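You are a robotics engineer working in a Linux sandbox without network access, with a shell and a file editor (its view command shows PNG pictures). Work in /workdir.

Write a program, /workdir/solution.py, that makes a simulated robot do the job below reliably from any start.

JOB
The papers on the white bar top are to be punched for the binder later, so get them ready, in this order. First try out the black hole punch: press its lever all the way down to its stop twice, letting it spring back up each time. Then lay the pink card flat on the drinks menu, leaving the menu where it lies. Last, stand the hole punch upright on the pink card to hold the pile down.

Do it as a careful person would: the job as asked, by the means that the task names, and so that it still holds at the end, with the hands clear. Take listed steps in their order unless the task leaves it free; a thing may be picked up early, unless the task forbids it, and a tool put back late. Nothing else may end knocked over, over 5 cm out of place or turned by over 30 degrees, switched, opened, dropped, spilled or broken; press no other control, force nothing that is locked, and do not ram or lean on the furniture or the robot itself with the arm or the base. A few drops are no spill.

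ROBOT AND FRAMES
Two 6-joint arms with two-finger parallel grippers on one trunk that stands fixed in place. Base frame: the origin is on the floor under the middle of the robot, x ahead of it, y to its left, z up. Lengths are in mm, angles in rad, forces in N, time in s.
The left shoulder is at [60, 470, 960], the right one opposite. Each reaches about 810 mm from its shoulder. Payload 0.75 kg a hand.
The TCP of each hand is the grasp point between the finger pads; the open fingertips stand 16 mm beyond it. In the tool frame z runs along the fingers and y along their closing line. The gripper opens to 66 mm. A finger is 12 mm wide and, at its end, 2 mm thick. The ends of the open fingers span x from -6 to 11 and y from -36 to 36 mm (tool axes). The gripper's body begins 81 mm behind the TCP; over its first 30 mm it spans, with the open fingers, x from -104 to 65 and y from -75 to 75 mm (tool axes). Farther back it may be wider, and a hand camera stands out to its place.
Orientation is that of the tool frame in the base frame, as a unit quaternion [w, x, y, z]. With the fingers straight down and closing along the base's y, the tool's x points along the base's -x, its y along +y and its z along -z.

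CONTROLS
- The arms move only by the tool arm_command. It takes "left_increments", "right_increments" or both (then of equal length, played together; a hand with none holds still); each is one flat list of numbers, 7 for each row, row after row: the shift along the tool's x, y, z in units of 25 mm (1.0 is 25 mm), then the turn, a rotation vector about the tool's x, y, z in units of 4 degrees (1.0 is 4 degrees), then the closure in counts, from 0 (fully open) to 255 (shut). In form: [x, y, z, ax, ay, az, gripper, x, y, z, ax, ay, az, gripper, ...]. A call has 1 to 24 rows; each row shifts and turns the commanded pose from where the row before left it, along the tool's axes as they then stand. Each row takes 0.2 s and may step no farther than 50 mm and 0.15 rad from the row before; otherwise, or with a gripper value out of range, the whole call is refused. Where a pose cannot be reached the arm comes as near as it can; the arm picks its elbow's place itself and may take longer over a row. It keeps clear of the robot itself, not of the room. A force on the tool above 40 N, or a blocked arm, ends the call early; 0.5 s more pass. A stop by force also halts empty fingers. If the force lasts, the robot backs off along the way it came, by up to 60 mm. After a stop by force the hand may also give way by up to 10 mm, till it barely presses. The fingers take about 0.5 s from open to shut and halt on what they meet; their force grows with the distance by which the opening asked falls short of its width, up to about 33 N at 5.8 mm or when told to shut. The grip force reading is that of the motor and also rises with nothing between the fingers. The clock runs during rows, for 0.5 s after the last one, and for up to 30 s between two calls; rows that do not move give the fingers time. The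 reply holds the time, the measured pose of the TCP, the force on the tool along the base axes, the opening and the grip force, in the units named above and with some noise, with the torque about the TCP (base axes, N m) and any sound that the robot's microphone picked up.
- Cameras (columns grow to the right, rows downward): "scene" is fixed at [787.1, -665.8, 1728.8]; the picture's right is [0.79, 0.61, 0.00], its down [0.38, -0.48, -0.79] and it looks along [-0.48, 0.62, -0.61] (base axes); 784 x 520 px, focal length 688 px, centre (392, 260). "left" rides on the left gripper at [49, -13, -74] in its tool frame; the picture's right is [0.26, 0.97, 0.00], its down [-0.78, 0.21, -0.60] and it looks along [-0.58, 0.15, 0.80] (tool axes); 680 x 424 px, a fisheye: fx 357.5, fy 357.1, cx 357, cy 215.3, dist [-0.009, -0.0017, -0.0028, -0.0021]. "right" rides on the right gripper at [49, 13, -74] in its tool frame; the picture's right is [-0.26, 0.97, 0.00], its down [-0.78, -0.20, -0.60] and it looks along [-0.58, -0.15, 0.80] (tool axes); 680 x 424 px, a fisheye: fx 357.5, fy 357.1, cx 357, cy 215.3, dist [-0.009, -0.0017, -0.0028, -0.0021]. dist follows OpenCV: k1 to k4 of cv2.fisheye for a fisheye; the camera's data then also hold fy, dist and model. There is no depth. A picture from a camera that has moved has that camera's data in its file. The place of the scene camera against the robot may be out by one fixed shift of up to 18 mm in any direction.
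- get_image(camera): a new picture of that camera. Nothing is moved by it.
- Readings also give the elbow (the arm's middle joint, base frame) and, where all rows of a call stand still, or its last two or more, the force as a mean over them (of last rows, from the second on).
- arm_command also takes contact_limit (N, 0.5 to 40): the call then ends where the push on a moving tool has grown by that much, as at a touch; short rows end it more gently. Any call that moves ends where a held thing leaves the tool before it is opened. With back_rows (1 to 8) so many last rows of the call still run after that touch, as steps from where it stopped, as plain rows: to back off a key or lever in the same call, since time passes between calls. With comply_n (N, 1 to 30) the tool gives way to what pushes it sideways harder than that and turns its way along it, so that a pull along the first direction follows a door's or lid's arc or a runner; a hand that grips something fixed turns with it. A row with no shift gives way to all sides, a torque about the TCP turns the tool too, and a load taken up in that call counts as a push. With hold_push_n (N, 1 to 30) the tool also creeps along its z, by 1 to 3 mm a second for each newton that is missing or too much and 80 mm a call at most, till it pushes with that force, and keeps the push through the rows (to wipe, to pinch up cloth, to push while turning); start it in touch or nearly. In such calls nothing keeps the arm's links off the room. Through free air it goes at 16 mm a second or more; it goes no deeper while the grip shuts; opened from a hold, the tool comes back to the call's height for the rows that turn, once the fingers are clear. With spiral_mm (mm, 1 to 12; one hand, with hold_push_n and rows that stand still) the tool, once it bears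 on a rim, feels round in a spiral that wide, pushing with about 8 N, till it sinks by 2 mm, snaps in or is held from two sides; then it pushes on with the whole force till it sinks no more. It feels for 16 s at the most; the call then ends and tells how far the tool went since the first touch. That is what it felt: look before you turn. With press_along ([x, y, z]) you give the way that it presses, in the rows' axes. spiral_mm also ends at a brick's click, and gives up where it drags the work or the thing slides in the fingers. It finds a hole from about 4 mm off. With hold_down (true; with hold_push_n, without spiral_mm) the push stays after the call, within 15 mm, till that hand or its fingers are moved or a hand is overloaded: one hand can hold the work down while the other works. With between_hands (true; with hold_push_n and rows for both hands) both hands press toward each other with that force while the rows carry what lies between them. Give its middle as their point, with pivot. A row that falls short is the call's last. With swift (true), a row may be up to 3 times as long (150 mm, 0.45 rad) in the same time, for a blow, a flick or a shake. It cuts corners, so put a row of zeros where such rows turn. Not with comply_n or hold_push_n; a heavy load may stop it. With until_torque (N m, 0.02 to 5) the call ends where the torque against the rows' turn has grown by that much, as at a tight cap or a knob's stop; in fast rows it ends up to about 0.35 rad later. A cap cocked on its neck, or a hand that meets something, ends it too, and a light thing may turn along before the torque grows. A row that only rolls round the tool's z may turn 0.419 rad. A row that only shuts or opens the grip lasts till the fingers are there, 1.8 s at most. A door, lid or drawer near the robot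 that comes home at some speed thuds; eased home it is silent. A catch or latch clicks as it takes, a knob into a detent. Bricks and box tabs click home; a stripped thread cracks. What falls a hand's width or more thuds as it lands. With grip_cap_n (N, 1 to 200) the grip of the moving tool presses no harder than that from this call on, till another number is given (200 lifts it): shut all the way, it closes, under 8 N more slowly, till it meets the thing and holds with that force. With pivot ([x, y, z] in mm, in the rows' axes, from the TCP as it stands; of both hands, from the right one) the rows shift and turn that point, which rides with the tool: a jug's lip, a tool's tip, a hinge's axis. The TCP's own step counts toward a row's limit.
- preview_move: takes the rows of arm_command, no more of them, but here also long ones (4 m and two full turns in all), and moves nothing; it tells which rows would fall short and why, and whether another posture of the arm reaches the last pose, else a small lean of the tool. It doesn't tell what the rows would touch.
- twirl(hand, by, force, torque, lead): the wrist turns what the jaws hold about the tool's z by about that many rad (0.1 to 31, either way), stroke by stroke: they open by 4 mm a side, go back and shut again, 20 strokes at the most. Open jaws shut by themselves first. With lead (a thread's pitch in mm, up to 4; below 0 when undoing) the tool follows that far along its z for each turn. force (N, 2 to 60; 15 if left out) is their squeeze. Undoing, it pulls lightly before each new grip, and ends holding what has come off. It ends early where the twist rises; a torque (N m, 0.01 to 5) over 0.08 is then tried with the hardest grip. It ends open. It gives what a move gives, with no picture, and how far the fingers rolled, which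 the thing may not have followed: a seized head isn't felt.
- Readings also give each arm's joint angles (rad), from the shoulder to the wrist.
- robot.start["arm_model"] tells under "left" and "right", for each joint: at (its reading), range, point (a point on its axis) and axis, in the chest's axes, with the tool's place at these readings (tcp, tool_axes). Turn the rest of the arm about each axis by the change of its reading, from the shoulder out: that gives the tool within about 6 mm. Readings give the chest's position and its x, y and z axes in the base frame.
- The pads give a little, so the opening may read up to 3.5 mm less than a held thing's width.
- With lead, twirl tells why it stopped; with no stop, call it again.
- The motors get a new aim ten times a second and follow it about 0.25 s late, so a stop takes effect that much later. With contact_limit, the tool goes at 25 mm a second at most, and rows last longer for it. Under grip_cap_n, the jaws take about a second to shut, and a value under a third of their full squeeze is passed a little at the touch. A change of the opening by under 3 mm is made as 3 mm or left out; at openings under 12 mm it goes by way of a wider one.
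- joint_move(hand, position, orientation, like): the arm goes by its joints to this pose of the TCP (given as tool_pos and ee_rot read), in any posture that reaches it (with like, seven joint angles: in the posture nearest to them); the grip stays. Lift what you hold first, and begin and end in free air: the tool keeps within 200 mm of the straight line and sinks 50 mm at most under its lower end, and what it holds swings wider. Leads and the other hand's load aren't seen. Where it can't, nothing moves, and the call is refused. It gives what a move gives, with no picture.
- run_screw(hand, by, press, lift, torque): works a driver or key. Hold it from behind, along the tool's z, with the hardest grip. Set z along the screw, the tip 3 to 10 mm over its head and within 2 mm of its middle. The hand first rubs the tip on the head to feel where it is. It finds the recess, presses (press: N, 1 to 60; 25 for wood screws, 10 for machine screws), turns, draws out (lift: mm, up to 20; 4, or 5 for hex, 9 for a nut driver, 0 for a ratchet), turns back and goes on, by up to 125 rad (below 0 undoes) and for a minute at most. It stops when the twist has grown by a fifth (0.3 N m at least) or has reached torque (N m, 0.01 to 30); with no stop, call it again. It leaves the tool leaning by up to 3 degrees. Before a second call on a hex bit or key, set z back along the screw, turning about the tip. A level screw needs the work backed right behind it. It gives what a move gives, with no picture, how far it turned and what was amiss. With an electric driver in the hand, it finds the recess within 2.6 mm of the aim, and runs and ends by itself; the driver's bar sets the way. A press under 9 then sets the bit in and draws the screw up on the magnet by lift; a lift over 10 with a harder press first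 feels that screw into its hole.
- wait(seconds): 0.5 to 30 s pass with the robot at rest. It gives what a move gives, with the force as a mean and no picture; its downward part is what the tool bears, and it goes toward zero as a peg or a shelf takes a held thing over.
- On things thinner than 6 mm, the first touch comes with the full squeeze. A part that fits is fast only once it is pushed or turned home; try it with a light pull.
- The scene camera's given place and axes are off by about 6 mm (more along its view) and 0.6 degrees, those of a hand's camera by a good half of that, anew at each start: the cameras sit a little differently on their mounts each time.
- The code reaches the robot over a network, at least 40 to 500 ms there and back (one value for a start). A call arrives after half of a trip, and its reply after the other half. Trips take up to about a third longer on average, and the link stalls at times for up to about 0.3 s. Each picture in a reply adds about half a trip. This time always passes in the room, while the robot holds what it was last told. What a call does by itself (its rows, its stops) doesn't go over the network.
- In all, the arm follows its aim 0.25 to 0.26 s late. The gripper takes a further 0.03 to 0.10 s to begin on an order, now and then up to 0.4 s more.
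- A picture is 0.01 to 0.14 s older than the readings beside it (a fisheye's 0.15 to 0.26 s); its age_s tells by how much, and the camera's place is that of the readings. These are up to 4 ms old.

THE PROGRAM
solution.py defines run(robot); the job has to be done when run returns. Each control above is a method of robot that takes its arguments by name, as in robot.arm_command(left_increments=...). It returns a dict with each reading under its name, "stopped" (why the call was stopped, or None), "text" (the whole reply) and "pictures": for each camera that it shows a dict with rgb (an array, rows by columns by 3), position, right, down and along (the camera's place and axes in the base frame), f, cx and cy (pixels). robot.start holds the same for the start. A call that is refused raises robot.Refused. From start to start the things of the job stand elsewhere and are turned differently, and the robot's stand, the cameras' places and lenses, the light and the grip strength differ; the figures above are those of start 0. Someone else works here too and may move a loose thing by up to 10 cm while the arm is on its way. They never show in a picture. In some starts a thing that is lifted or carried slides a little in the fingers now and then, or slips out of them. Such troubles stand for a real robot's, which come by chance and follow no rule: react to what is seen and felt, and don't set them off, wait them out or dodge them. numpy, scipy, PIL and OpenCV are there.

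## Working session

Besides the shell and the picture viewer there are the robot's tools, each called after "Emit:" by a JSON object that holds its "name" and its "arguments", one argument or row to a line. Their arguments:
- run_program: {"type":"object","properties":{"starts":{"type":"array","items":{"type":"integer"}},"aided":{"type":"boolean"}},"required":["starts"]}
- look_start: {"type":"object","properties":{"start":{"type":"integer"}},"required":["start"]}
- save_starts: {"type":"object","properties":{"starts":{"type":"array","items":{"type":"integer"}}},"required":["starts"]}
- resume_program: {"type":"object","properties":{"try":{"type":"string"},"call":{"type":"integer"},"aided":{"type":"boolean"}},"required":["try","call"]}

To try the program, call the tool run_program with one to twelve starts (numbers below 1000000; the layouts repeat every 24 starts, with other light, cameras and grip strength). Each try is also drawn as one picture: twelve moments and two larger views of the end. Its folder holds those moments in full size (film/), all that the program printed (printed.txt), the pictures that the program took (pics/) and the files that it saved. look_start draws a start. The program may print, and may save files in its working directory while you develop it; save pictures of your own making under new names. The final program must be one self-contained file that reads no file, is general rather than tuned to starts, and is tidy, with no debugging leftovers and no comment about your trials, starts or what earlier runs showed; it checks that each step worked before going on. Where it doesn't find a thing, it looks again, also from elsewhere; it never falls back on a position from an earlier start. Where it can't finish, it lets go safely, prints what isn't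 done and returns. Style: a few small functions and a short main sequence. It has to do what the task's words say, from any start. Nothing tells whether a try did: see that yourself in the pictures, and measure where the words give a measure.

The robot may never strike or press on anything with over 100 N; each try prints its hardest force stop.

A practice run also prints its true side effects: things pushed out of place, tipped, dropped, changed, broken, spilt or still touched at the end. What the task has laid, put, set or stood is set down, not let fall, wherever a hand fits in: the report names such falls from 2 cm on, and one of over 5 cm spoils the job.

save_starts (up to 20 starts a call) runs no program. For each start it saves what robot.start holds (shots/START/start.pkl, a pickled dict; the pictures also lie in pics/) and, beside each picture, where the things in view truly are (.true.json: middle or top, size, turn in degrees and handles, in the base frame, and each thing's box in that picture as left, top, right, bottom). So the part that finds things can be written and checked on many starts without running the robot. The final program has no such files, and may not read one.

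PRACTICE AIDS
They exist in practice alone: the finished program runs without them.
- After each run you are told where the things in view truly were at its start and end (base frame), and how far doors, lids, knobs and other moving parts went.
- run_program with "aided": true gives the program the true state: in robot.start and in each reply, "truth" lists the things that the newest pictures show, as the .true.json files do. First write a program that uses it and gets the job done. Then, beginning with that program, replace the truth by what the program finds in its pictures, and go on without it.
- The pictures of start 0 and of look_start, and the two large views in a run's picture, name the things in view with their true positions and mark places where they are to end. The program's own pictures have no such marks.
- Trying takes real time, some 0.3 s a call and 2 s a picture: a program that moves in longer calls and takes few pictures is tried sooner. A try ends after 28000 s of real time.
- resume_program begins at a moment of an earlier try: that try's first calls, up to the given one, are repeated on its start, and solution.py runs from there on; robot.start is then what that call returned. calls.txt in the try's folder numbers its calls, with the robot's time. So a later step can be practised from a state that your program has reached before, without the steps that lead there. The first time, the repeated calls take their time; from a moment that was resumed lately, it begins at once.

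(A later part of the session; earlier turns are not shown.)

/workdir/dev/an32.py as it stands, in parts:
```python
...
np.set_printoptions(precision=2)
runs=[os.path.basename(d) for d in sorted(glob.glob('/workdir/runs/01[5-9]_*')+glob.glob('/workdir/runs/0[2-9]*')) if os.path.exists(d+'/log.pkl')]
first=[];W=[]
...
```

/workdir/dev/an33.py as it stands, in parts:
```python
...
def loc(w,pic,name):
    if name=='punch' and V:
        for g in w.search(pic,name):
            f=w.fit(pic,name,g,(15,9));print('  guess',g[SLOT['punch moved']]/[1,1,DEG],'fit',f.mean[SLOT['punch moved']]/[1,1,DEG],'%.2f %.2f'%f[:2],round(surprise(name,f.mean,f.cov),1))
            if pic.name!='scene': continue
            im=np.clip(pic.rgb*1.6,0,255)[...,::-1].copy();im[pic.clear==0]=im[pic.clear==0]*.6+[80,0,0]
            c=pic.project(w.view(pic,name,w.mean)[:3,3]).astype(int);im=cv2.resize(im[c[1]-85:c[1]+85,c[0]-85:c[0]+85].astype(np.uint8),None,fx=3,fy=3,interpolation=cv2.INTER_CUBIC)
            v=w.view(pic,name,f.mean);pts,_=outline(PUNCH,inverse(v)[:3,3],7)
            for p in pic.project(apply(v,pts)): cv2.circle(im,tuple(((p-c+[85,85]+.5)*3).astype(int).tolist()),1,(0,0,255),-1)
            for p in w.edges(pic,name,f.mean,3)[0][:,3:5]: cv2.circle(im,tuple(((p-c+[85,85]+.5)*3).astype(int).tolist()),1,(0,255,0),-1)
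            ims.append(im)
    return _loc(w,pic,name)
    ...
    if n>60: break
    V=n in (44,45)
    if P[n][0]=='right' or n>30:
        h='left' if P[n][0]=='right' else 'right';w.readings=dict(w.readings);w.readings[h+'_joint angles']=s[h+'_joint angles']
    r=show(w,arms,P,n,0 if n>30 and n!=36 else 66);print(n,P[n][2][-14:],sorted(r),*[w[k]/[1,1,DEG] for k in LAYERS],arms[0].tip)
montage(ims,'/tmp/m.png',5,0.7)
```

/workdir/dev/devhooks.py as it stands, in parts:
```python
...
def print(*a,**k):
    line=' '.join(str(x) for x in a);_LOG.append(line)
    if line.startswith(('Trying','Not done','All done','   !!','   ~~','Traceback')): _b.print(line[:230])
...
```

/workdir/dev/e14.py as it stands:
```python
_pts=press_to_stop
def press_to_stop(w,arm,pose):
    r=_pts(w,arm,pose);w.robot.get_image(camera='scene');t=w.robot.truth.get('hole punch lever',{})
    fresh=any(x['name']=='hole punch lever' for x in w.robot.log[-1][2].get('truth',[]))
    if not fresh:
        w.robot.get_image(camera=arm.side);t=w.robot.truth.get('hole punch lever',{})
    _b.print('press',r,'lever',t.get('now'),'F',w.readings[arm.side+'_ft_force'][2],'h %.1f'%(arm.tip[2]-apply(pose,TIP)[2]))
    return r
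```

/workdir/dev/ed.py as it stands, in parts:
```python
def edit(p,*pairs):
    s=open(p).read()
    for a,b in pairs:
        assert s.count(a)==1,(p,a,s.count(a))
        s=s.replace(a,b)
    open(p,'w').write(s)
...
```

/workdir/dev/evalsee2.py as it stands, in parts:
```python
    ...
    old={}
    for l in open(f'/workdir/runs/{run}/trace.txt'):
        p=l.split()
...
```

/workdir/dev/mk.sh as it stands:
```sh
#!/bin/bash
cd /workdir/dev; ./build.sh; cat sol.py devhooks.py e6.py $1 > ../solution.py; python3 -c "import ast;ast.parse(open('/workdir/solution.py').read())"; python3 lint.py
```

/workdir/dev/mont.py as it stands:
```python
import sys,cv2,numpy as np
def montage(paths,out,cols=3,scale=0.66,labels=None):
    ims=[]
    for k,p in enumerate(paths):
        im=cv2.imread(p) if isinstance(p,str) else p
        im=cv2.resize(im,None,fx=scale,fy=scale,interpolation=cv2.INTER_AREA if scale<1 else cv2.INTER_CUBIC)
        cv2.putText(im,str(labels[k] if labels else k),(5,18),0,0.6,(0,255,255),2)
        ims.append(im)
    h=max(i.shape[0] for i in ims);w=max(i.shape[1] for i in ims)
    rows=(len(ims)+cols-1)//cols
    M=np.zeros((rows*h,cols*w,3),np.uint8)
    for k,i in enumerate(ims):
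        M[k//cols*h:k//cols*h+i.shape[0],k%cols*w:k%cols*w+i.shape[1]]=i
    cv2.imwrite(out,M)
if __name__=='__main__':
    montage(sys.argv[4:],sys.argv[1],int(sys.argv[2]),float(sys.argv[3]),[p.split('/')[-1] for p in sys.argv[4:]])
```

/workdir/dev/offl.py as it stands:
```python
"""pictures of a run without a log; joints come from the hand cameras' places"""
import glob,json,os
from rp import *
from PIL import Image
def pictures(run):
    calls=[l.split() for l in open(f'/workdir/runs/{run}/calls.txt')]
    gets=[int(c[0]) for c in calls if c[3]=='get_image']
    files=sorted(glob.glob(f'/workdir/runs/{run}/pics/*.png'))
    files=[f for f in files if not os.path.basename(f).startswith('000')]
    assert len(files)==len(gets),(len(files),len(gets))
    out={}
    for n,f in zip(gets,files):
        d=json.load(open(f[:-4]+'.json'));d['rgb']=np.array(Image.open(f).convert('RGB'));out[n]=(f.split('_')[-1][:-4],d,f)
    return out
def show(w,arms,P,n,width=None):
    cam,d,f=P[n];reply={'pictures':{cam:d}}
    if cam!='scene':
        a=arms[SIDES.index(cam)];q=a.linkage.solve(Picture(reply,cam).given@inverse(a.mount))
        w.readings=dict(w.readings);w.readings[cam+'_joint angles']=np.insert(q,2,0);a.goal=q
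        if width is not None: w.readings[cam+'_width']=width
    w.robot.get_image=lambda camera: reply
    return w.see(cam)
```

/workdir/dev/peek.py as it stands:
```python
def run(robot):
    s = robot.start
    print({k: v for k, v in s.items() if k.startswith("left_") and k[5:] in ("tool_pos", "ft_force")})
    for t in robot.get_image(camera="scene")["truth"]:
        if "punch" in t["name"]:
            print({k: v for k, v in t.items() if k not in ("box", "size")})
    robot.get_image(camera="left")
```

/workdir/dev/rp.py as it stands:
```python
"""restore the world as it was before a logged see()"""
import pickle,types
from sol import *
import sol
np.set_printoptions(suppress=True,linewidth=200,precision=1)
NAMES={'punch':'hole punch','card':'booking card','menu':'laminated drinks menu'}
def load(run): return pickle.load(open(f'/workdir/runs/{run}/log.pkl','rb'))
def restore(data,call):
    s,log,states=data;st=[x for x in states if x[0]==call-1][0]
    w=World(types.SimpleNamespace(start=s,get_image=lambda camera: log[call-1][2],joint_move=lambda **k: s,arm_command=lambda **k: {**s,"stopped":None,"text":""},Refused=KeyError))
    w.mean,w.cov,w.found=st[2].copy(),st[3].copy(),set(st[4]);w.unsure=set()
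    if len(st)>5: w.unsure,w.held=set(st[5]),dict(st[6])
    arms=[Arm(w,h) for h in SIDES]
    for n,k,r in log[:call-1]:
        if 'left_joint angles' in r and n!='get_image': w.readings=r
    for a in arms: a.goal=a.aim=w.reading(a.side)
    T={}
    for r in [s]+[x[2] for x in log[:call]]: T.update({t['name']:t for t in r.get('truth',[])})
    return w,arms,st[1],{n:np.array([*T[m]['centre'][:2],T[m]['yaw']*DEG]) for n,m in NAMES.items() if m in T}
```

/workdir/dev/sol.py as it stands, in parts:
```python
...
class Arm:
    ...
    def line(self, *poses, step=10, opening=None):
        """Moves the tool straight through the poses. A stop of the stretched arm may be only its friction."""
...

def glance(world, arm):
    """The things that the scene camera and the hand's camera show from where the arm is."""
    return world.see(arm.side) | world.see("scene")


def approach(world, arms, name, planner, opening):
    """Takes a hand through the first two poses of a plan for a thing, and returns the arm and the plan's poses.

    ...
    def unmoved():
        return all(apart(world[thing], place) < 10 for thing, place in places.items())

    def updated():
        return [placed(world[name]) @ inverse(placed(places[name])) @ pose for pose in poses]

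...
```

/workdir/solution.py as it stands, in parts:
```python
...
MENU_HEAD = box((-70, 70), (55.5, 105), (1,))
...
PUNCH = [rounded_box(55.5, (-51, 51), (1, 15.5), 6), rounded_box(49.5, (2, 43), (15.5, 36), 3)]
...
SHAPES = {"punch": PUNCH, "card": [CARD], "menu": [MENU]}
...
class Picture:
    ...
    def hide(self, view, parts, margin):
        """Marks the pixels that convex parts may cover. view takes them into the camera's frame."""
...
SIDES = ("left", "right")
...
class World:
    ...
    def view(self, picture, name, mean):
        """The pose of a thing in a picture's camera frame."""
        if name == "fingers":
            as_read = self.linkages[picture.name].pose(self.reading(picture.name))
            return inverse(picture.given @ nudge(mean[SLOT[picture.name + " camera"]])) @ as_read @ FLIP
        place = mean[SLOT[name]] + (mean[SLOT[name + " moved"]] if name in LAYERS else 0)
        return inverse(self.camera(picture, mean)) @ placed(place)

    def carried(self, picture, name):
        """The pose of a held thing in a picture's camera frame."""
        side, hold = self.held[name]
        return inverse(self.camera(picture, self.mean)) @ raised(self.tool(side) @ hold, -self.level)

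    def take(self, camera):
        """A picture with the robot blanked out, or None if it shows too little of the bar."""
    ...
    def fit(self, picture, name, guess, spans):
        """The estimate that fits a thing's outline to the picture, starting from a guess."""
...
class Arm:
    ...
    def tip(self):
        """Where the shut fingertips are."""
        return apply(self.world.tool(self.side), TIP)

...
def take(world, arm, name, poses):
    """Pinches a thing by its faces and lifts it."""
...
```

Emit:
{"name": "run_program", "arguments": {
  "starts": [143,144,145,146,147,148,149,150,151,152,153,154]
}}

```text
start 143: the program ran to its end; ended at 351 s after 181 calls; force stops 0; side effects: none; picture: runs/034_start143/film.png
truly, at the start (base frame, mm): hole punch lever middle [520.0, 75.0, 1093.0], turned to -0.0 degrees (shut 0.0, open 16.0); booking card middle [427.0, -440.0, 1036.0], turned -175.0 degrees; laminated drinks menu middle [393.0, -152.0, 1036.0], turned 168.0 degrees; hole punch middle [510.0, 74.0, 1054.0], turned 96.0 degrees; tall glass middle [690.0, -520.0, 1110.0], turned 180.0 degrees
truly, at the end (base frame, mm): hole punch lever middle [409.0, -135.0, 1096.0], turned to -0.0 degrees (shut 0.0, open 16.0); booking card middle [405.0, -147.0, 1037.0], turned -111.0 degrees; laminated drinks menu middle [393.0, -152.0, 1035.0], turned 168.0 degrees; hole punch middle [404.0, -144.0, 1057.0], turned 150.0 degrees; tall glass middle [690.0, -520.0, 1110.0], turned 180.0 degrees
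truly, parts that move: hole punch lever turns from 0 (shut) to 16 (open) degrees: -0 at the start, -0 to 16 on the way, -0 at the end
All done.

start 144: the program ran to its end; ended at 317 s after 170 calls; force stops 0; side effects: none; picture: runs/034_start144/film.png
truly, at the start (base frame, mm): hole punch lever middle [518.0, 134.0, 1093.0], turned to -0.0 degrees (shut 0.0, open 16.0); booking card middle [457.0, -283.0, 1036.0], turned -68.0 degrees; laminated drinks menu middle [512.0, -102.0, 1036.0], turned 89.0 degrees; hole punch middle [527.0, 128.0, 1054.0], turned -122.0 degrees; tall glass middle [735.0, -510.0, 1110.0], turned 180.0 degrees
truly, at the end (base frame, mm): hole punch lever middle [516.0, -88.0, 1096.0], turned to -0.0 degrees (shut 0.0, open 16.0); booking card middle [527.0, -95.0, 1037.0], turned -36.0 degrees; laminated drinks menu middle [512.0, -102.0, 1035.0], turned 89.0 degrees; hole punch middle [525.0, -94.0, 1057.0], turned -126.0 degrees
truly, parts that move: hole punch lever turns from 0 (shut) to 16 (open) degrees: -0 at the start, -0 to 16 on the way, -0 at the end
All done.

start 145: the program ran to its end; ended at 293 s after 143 calls; force stops 0; side effects: none; picture: runs/034_start145/film.png
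truly, at the start (base frame, mm): hole punch lever middle [623.0, 261.0, 1093.0], turned to -0.0 degrees (shut 0.0, open 16.0); booking card middle [451.0, -191.0, 1036.0], turned 22.0 degrees; laminated drinks menu middle [545.0, 31.0, 1036.0], turned -79.0 degrees; hole punch middle [633.0, 265.0, 1054.0], turned -68.0 degrees
truly, at the end (base frame, mm): hole punch lever middle [525.0, 34.0, 1096.0], turned to -0.0 degrees (shut 0.0, open 16.0); booking card middle [531.0, 32.0, 1037.0], turned 53.0 degrees; laminated drinks menu middle [545.0, 31.0, 1035.0], turned -80.0 degrees; hole punch middle [535.0, 33.0, 1057.0], turned -97.0 degrees
truly, parts that move: hole punch lever turns from 0 (shut) to 16 (open) degrees: -0 at the start, -0 to 16 on the way, -0 at the end
All done.

start 146: the program ran to its end; ended at 340 s after 170 calls; force stops 0; side effects: none; picture: runs/034_start146/film.png
truly, at the start (base frame, mm): hole punch lever middle [523.0, 294.0, 1093.0], turned to -0.0 degrees (shut 0.0, open 16.0); booking card middle [464.0, -237.0, 1036.0], turned 60.0 degrees; laminated drinks menu middle [512.0, 3.0, 1036.0], turned -175.0 degrees; hole punch middle [516.0, 301.0, 1054.0], turned 45.0 degrees; tall glass middle [690.0, -349.0, 1110.0], turned 180.0 degrees
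truly, at the end (base frame, mm): hole punch lever middle [511.0, 1.0, 1096.0], turned to -0.0 degrees (shut 0.0, open 16.0); booking card middle [521.0, 6.0, 1037.0], turned 84.0 degrees; laminated drinks menu middle [512.0, 3.0, 1035.0], turned -175.0 degrees; hole punch middle [521.0, 4.0, 1057.0], turned -77.0 degrees
truly, parts that move: hole punch lever turns from 0 (shut) to 16 (open) degrees: -0 at the start, -0 to 16 on the way, -0 at the end
All done.

start 147: the program ran to its end; ended at 241 s after 138 calls; force stops 0; side effects: none; picture: runs/034_start147/film.png
truly, at the start (base frame, mm): hole punch lever middle [491.0, 318.0, 1093.0], turned to -0.0 degrees (shut 0.0, open 16.0); booking card middle [471.0, -188.0, 1036.0], turned 20.0 degrees; laminated drinks menu middle [445.0, 48.0, 1036.0], turned 66.0 degrees; hole punch middle [501.0, 314.0, 1054.0], turned -112.0 degrees; tall glass middle [690.0, -322.0, 1110.0], turned 180.0 degrees
truly, at the end (base frame, mm): hole punch lever middle [461.0, 47.0, 1096.0], turned to -0.0 degrees (shut 0.0, open 16.0); booking card middle [455.0, 46.0, 1037.0], turned 65.0 degrees; laminated drinks menu middle [445.0, 48.0, 1035.0], turned 66.0 degrees; hole punch middle [467.0, 39.0, 1057.0], turned -141.0 degrees
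truly, parts that move: hole punch lever turns from 0 (shut) to 16 (open) degrees: -0 at the start, -0 to 16 on the way, -0 at the end
All done.

start 148: the program ran to its end; ended at 266 s after 132 calls; force stops 0; side effects: none; picture: runs/034_start148/film.png
truly, at the start (base frame, mm): hole punch lever middle [584.0, 314.0, 1093.0], turned to -0.0 degrees (shut 0.0, open 16.0); booking card middle [396.0, -202.0, 1036.0], turned -148.0 degrees; laminated drinks menu middle [519.0, -41.0, 1036.0], turned -102.0 degrees; hole punch middle [588.0, 304.0, 1054.0], turned -156.0 degrees; tall glass middle [690.0, -354.0, 1110.0], turned 180.0 degrees
truly, at the end (base frame, mm): hole punch lever middle [506.0, -33.0, 1096.0], turned to -0.0 degrees (shut 0.0, open 16.0); booking card middle [509.0, -43.0, 1037.0], turned -132.0 degrees; laminated drinks menu middle [519.0, -41.0, 1035.0], turned -102.0 degrees; hole punch middle [510.0, -43.0, 1057.0], turned -162.0 degrees; tall glass middle [690.0, -354.0, 1110.0], turned 180.0 degrees
truly, parts that move: hole punch lever turns from 0 (shut) to 16 (open) degrees: -0 at the start, -0 to 16 on the way, -0 at the end
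All done.

start 149: the program ran to its end; ended at 298 s after 152 calls; force stops 0; side effects: none; picture: runs/034_start149/film.png
truly, at the start (base frame, mm): hole punch lever middle [467.0, 288.0, 1093.0], turned to -0.0 degrees (shut 0.0, open 16.0); booking card middle [419.0, -277.0, 1036.0], turned 109.0 degrees; laminated drinks menu middle [432.0, 21.0, 1036.0], turned -80.0 degrees; hole punch middle [460.0, 296.0, 1054.0], turned 40.0 degrees; tall glass middle [690.0, -411.0, 1110.0], turned 180.0 degrees
truly, at the end (base frame, mm): hole punch lever middle [415.0, 12.0, 1096.0], turned to -0.0 degrees (shut 0.0, open 16.0); booking card middle [428.0, 25.0, 1037.0], turned 157.0 degrees; laminated drinks menu middle [432.0, 21.0, 1035.0], turned -80.0 degrees; hole punch middle [421.0, 21.0, 1057.0], turned -34.0 degrees; tall glass middle [690.0, -411.0, 1110.0], turned 180.0 degrees
truly, parts that move: hole punch lever turns from 0 (shut) to 16 (open) degrees: -0 at the start, -0 to 16 on the way, -0 at the end
All done.

start 150: the program ran to its end; ended at 276 s after 139 calls; force stops 0; side effects: none; picture: runs/034_start150/film.png
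truly, at the start (base frame, mm): hole punch lever middle [495.0, 165.0, 1093.0], turned to -0.0 degrees (shut 0.0, open 16.0); booking card middle [410.0, -200.0, 1036.0], turned -144.0 degrees; laminated drinks menu middle [488.0, 4.0, 1036.0], turned 93.0 degrees; hole punch middle [505.0, 167.0, 1054.0], turned -79.0 degrees; tall glass middle [690.0, -421.0, 1110.0], turned 180.0 degrees
truly, at the end (base frame, mm): hole punch lever middle [497.0, -3.0, 1096.0], turned to -0.0 degrees (shut 0.0, open 16.0); booking card middle [508.0, -6.0, 1037.0], turned -113.0 degrees; laminated drinks menu middle [488.0, 4.0, 1035.0], turned 93.0 degrees; hole punch middle [507.0, -5.0, 1057.0], turned -103.0 degrees; tall glass middle [690.0, -421.0, 1110.0], turned 180.0 degrees
truly, parts that move: hole punch lever turns from 0 (shut) to 16 (open) degrees: -0 at the start, -0 to 16 on the way, -0 at the end
All done.

start 151: the program ran to its end; ended at 285 s after 158 calls; force stops 0; side effects: none; picture: runs/034_start151/film.png
truly, at the start (base frame, mm): hole punch lever middle [514.0, 20.0, 1093.0], turned to -0.0 degrees (shut 0.0, open 16.0); booking card middle [463.0, -351.0, 1036.0], turned -135.0 degrees; laminated drinks menu middle [450.0, -176.0, 1036.0], turned -95.0 degrees; hole punch middle [511.0, 30.0, 1054.0], turned 14.0 degrees; tall glass middle [690.0, -586.0, 1110.0], turned 180.0 degrees
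truly, at the end (base frame, mm): hole punch lever middle [442.0, -194.0, 1096.0], turned to -0.0 degrees (shut 0.0, open 16.0); booking card middle [438.0, -183.0, 1037.0], turned -151.0 degrees; laminated drinks menu middle [450.0, -176.0, 1035.0], turned -95.0 degrees; hole punch middle [438.0, -185.0, 1057.0], turned 19.0 degrees; tall glass middle [690.0, -586.0, 1110.0], turned 180.0 degrees
truly, parts that move: hole punch lever turns from 0 (shut) to 16 (open) degrees: -0 at the start, -0 to 16 on the way, -0 at the end
All done.

start 152: the program ran to its end; ended at 359 s after 159 calls; force stops 0; side effects: none; picture: runs/034_start152/film.png
truly, at the start (base frame, mm): hole punch lever middle [371.0, 287.0, 1093.0], turned to -0.0 degrees (shut 0.0, open 16.0); booking card middle [414.0, -213.0, 1036.0], turned 107.0 degrees; laminated drinks menu middle [423.0, 58.0, 1036.0], turned -6.0 degrees; hole punch middle [381.0, 288.0, 1054.0], turned -85.0 degrees; tall glass middle [690.0, -387.0, 1110.0], turned 180.0 degrees
truly, at the end (base frame, mm): hole punch lever middle [415.0, 51.0, 1096.0], turned to -0.0 degrees (shut 0.0, open 16.0); booking card middle [425.0, 49.0, 1037.0], turned 173.0 degrees; laminated drinks menu middle [423.0, 58.0, 1035.0], turned -6.0 degrees; hole punch middle [426.0, 50.0, 1057.0], turned -98.0 degrees; tall glass middle [690.0, -387.0, 1110.0], turned 180.0 degrees
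truly, parts that move: hole punch lever turns from 0 (shut) to 16 (open) degrees: -0 at the start, -0 to 16 on the way, -0 at the end
Trying to press the punch's lever twice: the lever was not felt at its stop.
All done.

start 153: the program ran to its end; ended at 425 s after 224 calls; force stops 0; side effects: none; picture: runs/034_start153/film.png
truly, at the start (base frame, mm): hole punch lever middle [596.0, 161.0, 1093.0], turned to -0.0 degrees (shut 0.0, open 16.0); booking card middle [448.0, -314.0, 1036.0], turned -30.0 degrees; laminated drinks menu middle [506.0, -100.0, 1036.0], turned 168.0 degrees; hole punch middle [586.0, 164.0, 1054.0], turned 74.0 degrees; tall glass middle [690.0, -417.0, 1110.0], turned 180.0 degrees
truly, at the end (base frame, mm): hole punch lever middle [514.0, -80.0, 1096.0], turned to -0.0 degrees (shut 0.0, open 16.0); booking card middle [512.0, -95.0, 1037.0], turned -13.0 degrees; laminated drinks menu middle [506.0, -100.0, 1035.0], turned 168.0 degrees; hole punch middle [510.0, -90.0, 1057.0], turned 159.0 degrees; tall glass middle [690.0, -417.0, 1110.0], turned 180.0 degrees
truly, parts that move: hole punch lever turns from 0 (shut) to 16 (open) degrees: -0 at the start, -0 to 16 on the way, -0 at the end
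All done.

start 154: the program ran to its end; ended at 340 s after 169 calls; force stops 0; side effects: none; picture: runs/034_start154/film.png
truly, at the start (base frame, mm): hole punch lever middle [533.0, 199.0, 1093.0], turned to -0.0 degrees (shut 0.0, open 16.0); booking card middle [513.0, -340.0, 1036.0], turned 117.0 degrees; laminated drinks menu middle [557.0, -125.0, 1036.0], turned 91.0 degrees; hole punch middle [533.0, 209.0, 1054.0], turned -2.0 degrees
truly, at the end (base frame, mm): hole punch lever middle [571.0, -125.0, 1096.0], turned to -0.0 degrees (shut 0.0, open 16.0); booking card middle [575.0, -118.0, 1037.0], turned 146.0 degrees; laminated drinks menu middle [557.0, -125.0, 1035.0], turned 91.0 degrees; hole punch middle [571.0, -115.0, 1057.0], turned -1.0 degrees
truly, parts that move: hole punch lever turns from 0 (shut) to 16 (open) degrees: -0 at the start, -0 to 16 on the way, -0 at the end
All done.
```

```bash
cd /workdir/dev; export OMP_NUM_THREADS=1
cat > presses.py <<'E'
"""runs of short arm calls = presses; prints their last call"""
import sys
for run in sys.argv[1:]:
    C=[l.split() for l in open(f'/workdir/runs/{run}/calls.txt')];out=[];n=0
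    for i,(a,b) in enumerate(zip(C,C[1:])):
        if b[3]=='arm_command' and a[3]=='arm_command' and float(b[1])-float(a[1])<1.9 and i>20: n+=1
        else:
            if n>=3 and b[3]=='arm_command' and C[min(i+2,len(C)-1)][3]=='get_image': out.append((int(a[0]),n))
            n=0
    print(run,out[:5])
E
python3 presses.py $(ls ../runs | grep ^034); sed -n 28,112p ../runs/034_start152/calls.txt | awk '{printf "%s:%s%s ", $1,$2,substr($4,1,1)}'; echo
python3 - <<'E'
import cv2
from offl import *
from mont import montage
P=pictures('034_start152');K=[k for k in P if 30<k<95][:20]
montage([cv2.resize(cv2.imread(P[k][2]),(680,440)) for k in K],'/tmp/m.png',5,0.56,[f'{k} {P[k][0]}' for k in K])
E
```

```text
034_start143 [(47, 11), (71, 11)]
034_start144 [(49, 10), (67, 7)]
034_start145 [(44, 8), (64, 8)]
034_start146 [(45, 8), (64, 9)]
034_start147 [(51, 6), (68, 7)]
034_start148 [(46, 10), (67, 9)]
034_start149 [(45, 9), (64, 9)]
034_start150 [(46, 10), (66, 9)]
034_start151 [(50, 12), (76, 12)]
034_start152 [(39, 3), (58, 7), (83, 7)]
034_start153 [(46, 9), (74, 10)]
034_start154 [(49, 11), (70, 11)]
28:79.7a 29:82.5a 30:85.0a 31:85.4g 32:86.5g 33:89.5a 34:90.0g 35:90.9g 36:93.0a 37:94.1a 38:95.3a 39:96.4a 40:99.6a 41:100.0g 42:101.3g 43:104.3a 44:104.7g 45:108.5a 46:109.0g 47:110.1g 48:112.9a 49:113.4g 50:114.3g 51:116.4a 52:117.5a 53:118.7a 54:119.8a 55:121.0a 56:122.2a 57:123.4a 58:124.5a 59:128.1a 60:128.7g 61:129.8g 62:135.1a 63:135.6g 64:141.1a 65:142.3a 66:142.7g 67:143.9g 68:149.4a 69:149.9g 70:155.5a 71:155.9g 72:157.0g 73:159.8a 74:160.2g 75:161.1g 76:163.1a 77:164.3a 78:165.5a 79:166.8a 80:168.0a 81:169.1a 82:170.4a 83:171.5a 84:175.2a 85:175.6g 86:176.7g 87:182.0a 88:182.5g 89:188.1a 90:191.7a 91:192.1g 92:193.1g 93:195.9a 94:197.2a 95:197.7g 96:198.5g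 97:200.5a 98:204.1a 99:210.2a 100:210.7g 101:215.9a 102:216.4g 103:217.2g 104:220.2a 105:220.6g 106:221.5g 107:223.4a 108:226.2a 109:231.3a 110:231.7g 111:238.3a 112:244.1a 
```

View /tmp/m.png

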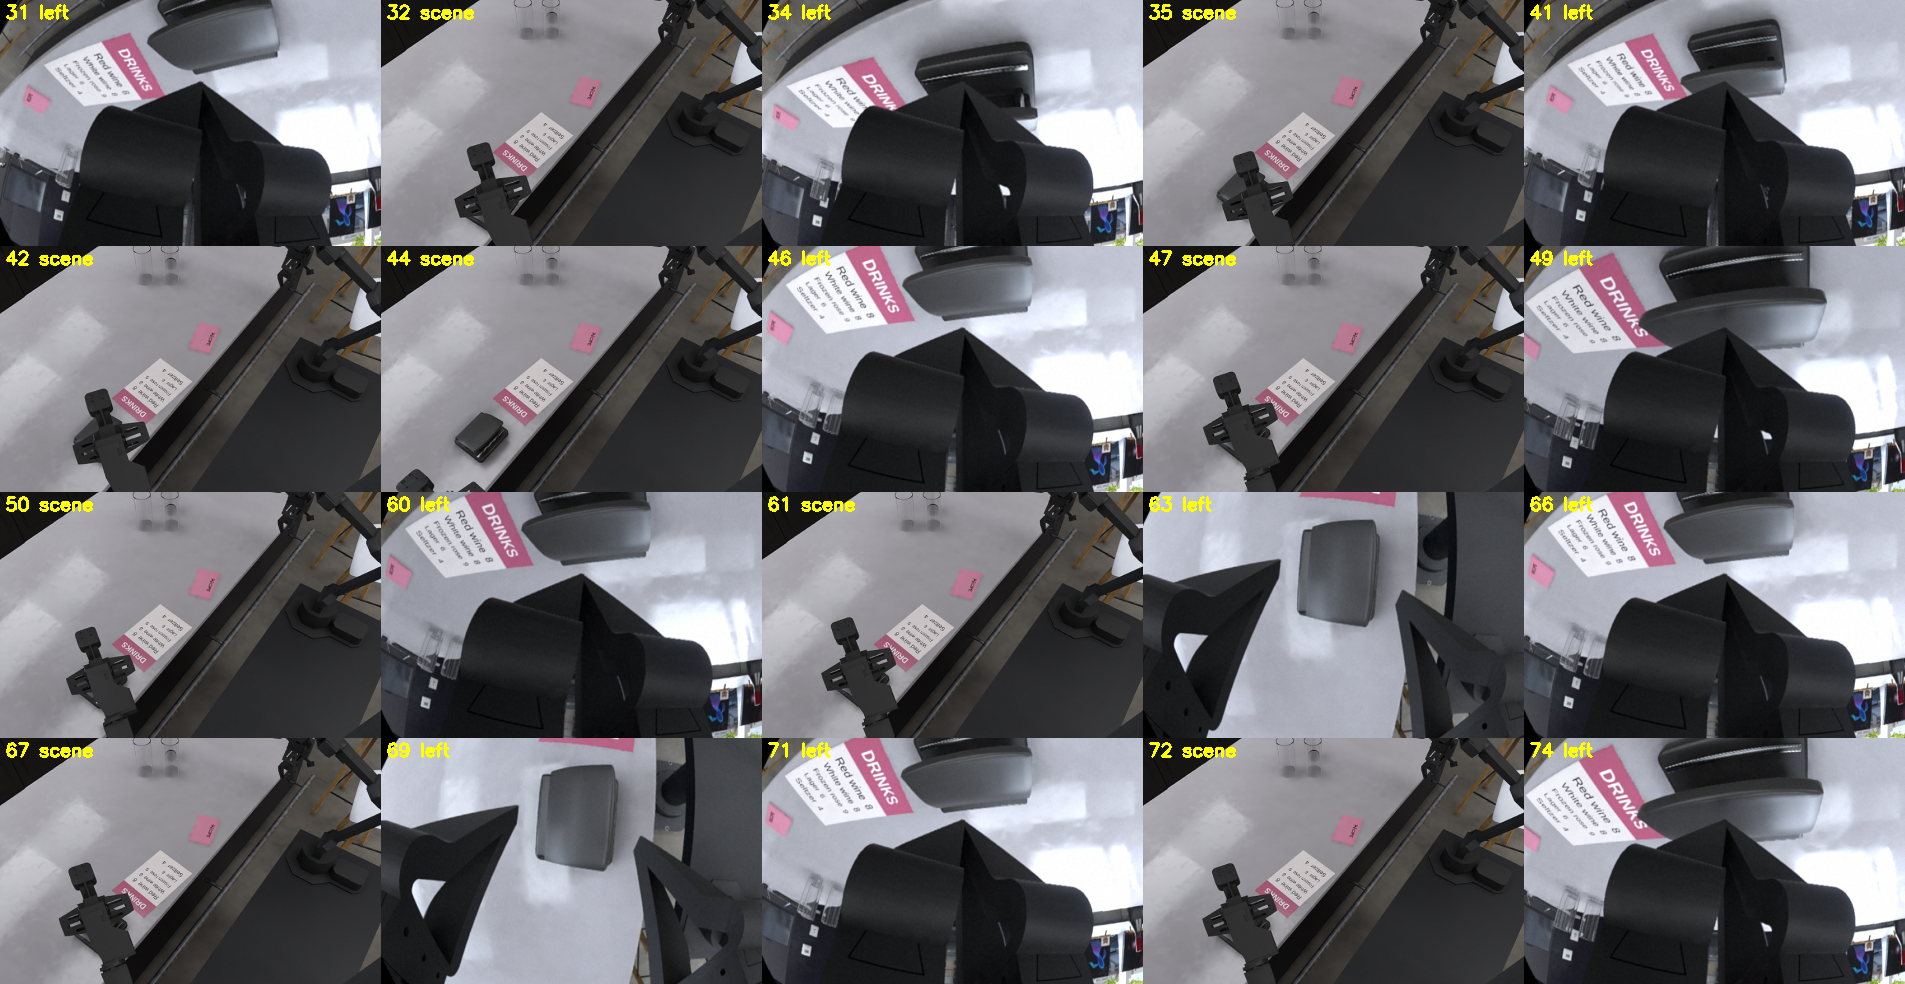

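Emit:
{"name": "save_starts", "arguments": {
  "starts": [152]
}}

```text
shots/152: start.pkl, pics/000_scene.true.json, pics/000_right.true.json, pics/000_left.true.json
```

```bash
cd /workdir/dev; export OMP_NUM_THREADS=1; cp peek.py ../solution.py
sed -e 's/132/152/g; s/030_/034_/; s/V=n in (44,45)/V=n in (34,35,41,42)/; s/if n>60/if n>44/; s/n>30 and n!=36/n>28/; s/n>30:/n>28:/' an33.py | sed -e "s/    if name=='punch' and V:/    if name=='punch' and V:\n        f=w.fit(pic,name,w.mean,(15,9));print('  here',f.mean[SLOT['punch moved']]\/[1,1,DEG],'%.2f %.2f'%f[:2])/" > an34.py; python3 an34.py | tail -32 | cut -c1-150
```

```text
7 /008_scene.png ['card', 'menu', 'punch'] [389.7 279.  -84.1] [ 422.3 -220.1  -73.4] [431.1  49.9  -6.1] [ 296.3  469.9 1143.2]
9 s/011_left.png ['edge', 'left', 'menu'] [387.7 287.8 -83.9] [ 421.5 -210.9  -73.3] [429.6  59.   -5.9] [ 415.    80.7 1155. ]
11 s/013_left.png ['menu', 'punch'] [381.3 285.4 -84.4] [ 420.6 -212.7  -72.7] [426.   57.3  -5.4] [ 324.6  243.6 1185.3]
13 s/016_left.png ['punch'] [382.3 285.1 -84.3] [ 421.3 -213.   -72.8] [426.9  57.   -5.4] [ 313.9  275.7 1191.5]
16 s/020_left.png ['card', 'edge', 'menu'] [382.3 288.5 -84.3] [ 421.8 -210.5  -72.7] [427.   60.2  -5.4] [ 423.5  110.6 1157.6]
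20 /027_right.png ['menu', 'right'] [382.2 285.  -84.5] [ 419.7 -214.4  -73. ] [425.9  56.5  -5.6] [ 303.7  476.2 1142.7]
22 /030_right.png ['card'] [381.2 285.7 -84.7] [ 416.8 -213.6  -73.2] [424.2  57.1  -5.8] [ 302.2  476.  1142.8]
24 /032_right.png ['card'] [380.9 285.6 -84.8] [ 416.  -213.8  -73.2] [423.7  56.9  -5.8] [ 302.1  475.8 1142.7]
27 /036_right.png ['menu'] [381.1 286.5 -84.7] [ 416.3 -212.9  -73.2] [423.9  57.9  -5.8] [ 301.6  476.2 1142.6]
31 s/042_left.png ['menu', 'punch'] [382.  287.2 -84.4] [ 416.9 -212.4  -73.2] [424.7  58.5  -5.9] [ 340.   290.1 1173.3]
32 /043_scene.png ['card', 'menu'] [382.  287.2 -84.4] [ 416.8 -212.4  -73.3] [424.7  58.4  -5.9] [ 340.   290.  1173.3]
  here [-2.2 -9.1 69.7] 0.14 0.34
  guess [ 30. -18. -10.] fit [  8.4 -18.1  -3.6] 0.27 0.44 184.6
34 s/045_left.png [] [382.  287.2 -84.4] [ 416.8 -212.4  -73.3] [424.7  58.4  -5.9] [ 351.7  284.  1114.4]
  here [0. 0. 0.] 0.00 0.00
35 /046_scene.png ['card', 'menu'] [382.  287.3 -84.4] [ 416.8 -212.4  -73.2] [424.6  58.4  -5.9] [ 351.7  284.  1114.4]
  here [  4.8   3.7 -12.6] 0.17 0.66
  guess [ 42. -18. -10.] fit [ 54.9 -17.1  -5.9] 0.97 0.64 1345.4
  guess [ 24. -15. -62.] fit [ 30.4 -13.5 -53.2] 0.25 0.70 1059.2
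  guess [ 42. -15.  68.] fit [ 59.7 -12.7  83.8] 0.67 0.63 10342.7
  guess [  39.  -21. -116.] fit [  51.7  -22.9 -109.1] 0.22 0.61 4308.2
  guess [ 39. -18. 162.] fit [ 55.  -17.3 173.8] 0.78 0.62 41700.6
41 s/053_left.png ['menu', 'punch'] [437.3 269.8 -90.3] [ 416.8 -211.7  -73.2] [424.6  59.1  -5.9] [ 339.   292.9 1174.4]
  here [0. 0. 0.] 0.00 0.00
  guess [ 72. -69. -32.] fit [ 72. -69. -32.] 0.00 0.00 0.8
  guess [ 51. -54. 148.] fit [ 51. -54. 148.] 0.00 0.01 6.9
  guess [  63.  -63. -118.] fit [  63.  -63. -118.] 0.00 0.17 4.6
42 /054_scene.png ['card', 'menu'] [437.2 269.8 -90.3] [ 416.8 -211.7  -73.2] [424.5  59.1  -5.9] [ 339.   292.9 1174.4]
44 /056_scene.png ['card', 'menu'] [437.2 269.8 -90.3] [ 416.8 -211.7  -73.2] [424.5  59.1  -5.9] [ 339.   292.9 1174.4]
```

Emit:
{"name": "resume_program", "arguments": {
  "try": "034_start152",
  "call": 39,
  "aided": true
}}

```text
start 152: the program ran to its end; ended at 98 s after 2 calls; force stops 0; side effects: none; picture: runs/036_start152/film.png
truly, at the start (base frame, mm): hole punch lever middle [371.0, 287.0, 1093.0], turned to -0.0 degrees (shut 0.0, open 16.0); booking card middle [414.0, -213.0, 1036.0], turned 107.0 degrees; laminated drinks menu middle [423.0, 58.0, 1036.0], turned -6.0 degrees; hole punch middle [381.0, 288.0, 1054.0], turned -85.0 degrees; tall glass middle [690.0, -387.0, 1110.0], turned 180.0 degrees
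truly, at the end (base frame, mm): hole punch lever middle [427.0, 269.0, 1093.0], turned to -0.0 degrees (shut 0.0, open 16.0); booking card middle [414.0, -213.0, 1036.0], turned 107.0 degrees; laminated drinks menu middle [423.0, 58.0, 1036.0], turned -6.0 degrees; hole punch middle [437.0, 269.0, 1054.0], turned -91.0 degrees; tall glass middle [690.0, -387.0, 1110.0], turned 180.0 degrees
truly, parts that move: hole punch lever turns from 0 (shut) to 16 (open) degrees: -0 at the start, -0 to -0 on the way, -0 at the end
{'left_tool_pos': [337.1, 283.9, 1090.7], 'left_ft_force': [11.2, -5.5, 7.2]}
{'name': 'hole punch lever', 'centre': [427.0, 269.0, 1093.0], 'handles': [[400.0, 269.0, 1107.0]], 'moves': 'turns', 'axis': [-0.01, -1.0, 0.0], 'pivot': [466.0, 268.0, 1069.0], 'now': -0.0, 'shut_open': [0.0, 16.0]}
{'name': 'hole punch', 'centre': [437.0, 269.0, 1054.0], 'yaw': -91.0, 'tilt': 0, 'foot_top_z': [1035.0, 1073.0]}
```

```bash
cd /workdir/dev; export OMP_NUM_THREADS=1; cp final_v3.py ../solution.py
cat > an35.py <<'E'
"""the fit at the expected place, in pictures that did not show a thing"""
import sys,glob,os
from rp import *
runs=[os.path.basename(d) for d in sorted(glob.glob('/workdir/runs/01[89]_*')+glob.glob('/workdir/runs/0[2-9]*')) if os.path.exists(d+'/log.pkl') and '/020' not in d]
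out=[]
for run in runs[int(sys.argv[1])::2]:
    d=load(run);old={};step={};cur=''
    for l in open(f'/workdir/runs/{run}/trace.txt'):
        p=l.split()
        if l.startswith('=='): cur=p[1]
        if len(p)>4 and p[2]=='see': c=int(p[0][1:-1]);old[c]='' if p[4] in ('punch','card','menu','bar') else p[4];step[c]=cur
    for st in d[2]:
        call=st[0]+1
        if d[1][call-1][0]!='get_image' or step.get(call) in ('survey',None) or len(st)<6: continue
        todo=[n for n in ('punch','card') if n[0] not in old[call] and n in st[4] and n not in st[5] and n not in st[6]]
        if not todo: continue
        w,arms,cam,T=restore(d,call);pic=w.take(cam)
        if pic is None: continue
        for n in w.held: pic.hide(w.carried(pic,n),SHAPES[n],10)
        for n in todo:
            clear=pic.clear.copy()
            if n=='card':
                pic.hide(w.view(pic,'menu',w.mean),[MENU_HEAD],3)
                if 'punch' not in w.held and 'punch' not in w.unsure: pic.hide(w.view(pic,'punch',w.mean),PUNCH,3)
            f=w.fit(pic,n,w.mean,(15,9));pic.clear=clear
            e=w[n]-T[n];near=np.linalg.norm(arms[SIDES.index(cam)].tip[:2]-w[n][:2]) if cam in SIDES else 0
            out.append((run,call,cam,step[call],n,f.share,f.cover,np.hypot(*e[:2]),near))
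pickle.dump(out,open(f'/tmp/miss{sys.argv[1]}.pkl','wb'))
E
python3 an35.py 0 & python3 an35.py 1; wait
python3 - <<'E'
import pickle,numpy as np
D=pickle.load(open('/tmp/miss0.pkl','rb'))+pickle.load(open('/tmp/miss1.pkl','rb'))
for n in ('punch','card'):
  for kind in ('scene','hand'):
    S=[x for x in D if x[4]==n and (x[2]=='scene')==(kind=='scene') and x[8]<130]
    V=[x for x in S if x[6]>0.2]
    print(n,kind,len(S),'in view',len(V),'unmoved shares',np.histogram([x[5] for x in V if x[7]<20],np.arange(0,1.01,.1))[0])
    print('   moved',[f'{x[0][:3]}_{x[0][9:]}:{x[1]} {x[3][:5]} {x[5]:.2f}/{x[6]:.2f} {x[7]:.0f}' for x in S if x[7]>=20][:14])
    print('   low unmoved',[f'{x[0][:3]}_{x[0][9:]}:{x[1]} {x[3][:5]} {x[5]:.2f}/{x[6]:.2f}' for x in V if x[7]<20 and x[5]<0.3][:14])
E
```

```text
punch scene 28 in view 13 unmoved shares [0 0 0 0 0 1 0 3 1 8]
   moved []
   low unmoved []
punch hand 235 in view 177 unmoved shares [ 5  5 10  8 22 32 42 20 16 11]
   moved ['021_58:32 press 0.33/0.37 72', '029_75:33 press 0.00/0.35 55', '029_81:31 press 0.08/0.34 75', '019_30:30 press 0.66/0.58 56', '021_51:33 press 0.00/0.28 96', '033_90:35 press 0.00/0.40 73']
   low unmoved ['018_29:137 push_ 0.24/0.42', '018_29:141 push_ 0.25/0.32', '018_29:167 let_g 0.15/0.38', '018_34:128 push_ 0.24/0.28', '021_50:169 push_ 0.00/0.36', '021_50:173 push_ 0.00/0.24', '021_58:136 push_ 0.21/0.30', '023_113:161 push_ 0.21/0.31', '029_75:124 carry 0.23/0.58', '033_85:126 carry 0.28/0.31', '033_89:157 push_ 0.23/0.40', '033_89:160 push_ 0.14/0.23', '019_34:127 push_ 0.25/0.27', '021_49:123 carry 0.04/0.26']
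card scene 170 in view 45 unmoved shares [ 7  3 11  6  1  2  2  2  3  0]
   moved ['019_31:147 carry 0.00/0.36 23', '019_33:200 carry 0.00/0.14 49', '019_33:217 carry 0.00/0.17 82', '019_33:222 carry 0.00/0.14 82', '019_33:233 carry 0.00/0.02 73', '018_31:147 let_g 0.39/0.83 27', '018_31:151 let_g 0.85/0.29 28', '018_31:154 let_g 0.80/0.28 28', '018_31:161 carry 0.00/0.05 30', '018_31:169 carry 0.00/0.78 27', '019_34:171 carry 0.70/0.24 26', '019_34:183 carry 0.99/0.34 24', '019_34:188 carry 0.84/0.29 24', '019_34:195 carry 0.00/0.07 25']
   low unmoved ['019_31:158 carry 0.07/0.78', '019_31:186 carry 0.10/0.90', '021_48:156 carry 0.23/0.88', '028_60:134 carry 0.24/0.78', '028_68:211 carry 0.04/0.40', '028_70:158 carry 0.28/0.86', '029_73:142 carry 0.22/0.86', '029_77:161 carry 0.13/0.78', '029_79:155 carry 0.02/0.90', '018_28:167 carry 0.08/0.41', '018_36:217 carry 0.11/0.79', '021_53:155 carry 0.13/0.79', '021_55:148 carry 0.24/0.86', '021_57:186 carry 0.25/0.97']
card hand 287 in view 239 unmoved shares [77 49 39 17 11  9 17  6  6  2]
   moved ['019_33:211 carry 0.00/1.00 82', '019_33:216 carry 0.00/0.21 82', '019_33:221 carry 0.00/0.16 82', '019_33:241 carry 0.02/1.00 78', '018_31:150 let_g 0.00/0.00 27', '018_31:153 let_g 0.00/0.02 28', '018_31:168 carry 0.12/0.74 28', '019_34:179 carry 0.16/0.93 24', '019_34:182 carry 0.00/0.05 24', '019_34:187 carry 0.00/0.03 24', '019_34:205 carry 0.07/0.95 25']
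   low unmoved ['018_24:110 slide 0.00/0.86', '018_24:113 slide 0.00/0.79', '018_24:192 carry 0.28/1.00', '018_27:100 slide 0.10/0.84', '018_27:104 slide 0.14/0.88', '018_27:180 slide 0.18/0.84', '018_27:183 slide 0.16/0.84', '018_27:291 carry 0.27/0.98', '018_29:184 carry 0.14/0.98', '018_34:102 slide 0.12/0.69', '018_34:105 slide 0.00/1.00', '019_25:99 slide 0.15/0.95', '019_31:106 slide 0.00/0.40', '019_31:110 slide 0.00/0.78']
```

```bash
cd /workdir/dev; export OMP_NUM_THREADS=1
python3 - <<'E'
from ed import *
edit('src/70_steps.py',
('''            glance(world, arm)
            if unmoved():
                return arm, updated()
            arm.line(poses[0])
            glance(world, arm)
            if unmoved():  # the hand only hid too much from close by
''','''            if name in glance(world, arm) and unmoved():
                return arm, updated()
            arm.line(poses[0])
            if (name in glance(world, arm) or confirmed) and unmoved():  # the hand only hid too much from close by
'''))
E
./mk.sh e14.py; grep -n -A36 "^def approach" sol.py
```

```text
unused globals []
unused attrs set()
1165:def approach(world, arms, name, planner, opening):
1166-    """Takes a hand through the first two poses of a plan for a thing, and returns the arm and the plan's poses.
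1167-
1168-    It looks at each of the two, and plans anew if anything has been moved meanwhile; if that recurs, in other ways.
1169-    """
1170-    def unmoved():
1171-        return all(apart(world[thing], place) < 10 for thing, place in places.items())
1172-
1173-    def updated():
1174-        return [placed(world[name]) @ inverse(placed(places[name])) @ pose for pose in poses]
1175-
1176-    def close_in():
1177-        arm.line(updated()[1])
1178-        arm.settle(2)
1179-
1180-    confirmed = False
1181-    for rank in (1, 1, 1, 2, 4, 6):
1182-        places = {thing: world[thing] for thing in LAYERS}
1183-        arm, poses = first(reversed(list(islice(planner(world, arms), rank))), f"get at the {name}")
1184-        alone(arms, arm).arrive(poses[0], opening)
1185-        if name not in glance(world, arm) and not confirmed:
1186-            find(world, arms, name)
1187-            confirmed = True
1188-        elif unmoved():
1189-            close_in()
1190-            if name in glance(world, arm) and unmoved():
1191-                return arm, updated()
1192-            arm.line(poses[0])
1193-            if (name in glance(world, arm) or confirmed) and unmoved():  # the hand only hid too much from close by
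1194-                close_in()
1195-                return arm, updated()
1196-    raise Trouble(f"the {name} is not where it was seen")
1197-
1198-
1199-def press_to_stop(world, arm, pose):
1200-    """Presses down to a pose and beyond it. Tells whether the force rose while the fingertips stayed at its height."""
1201-    arm.line(pose)
```

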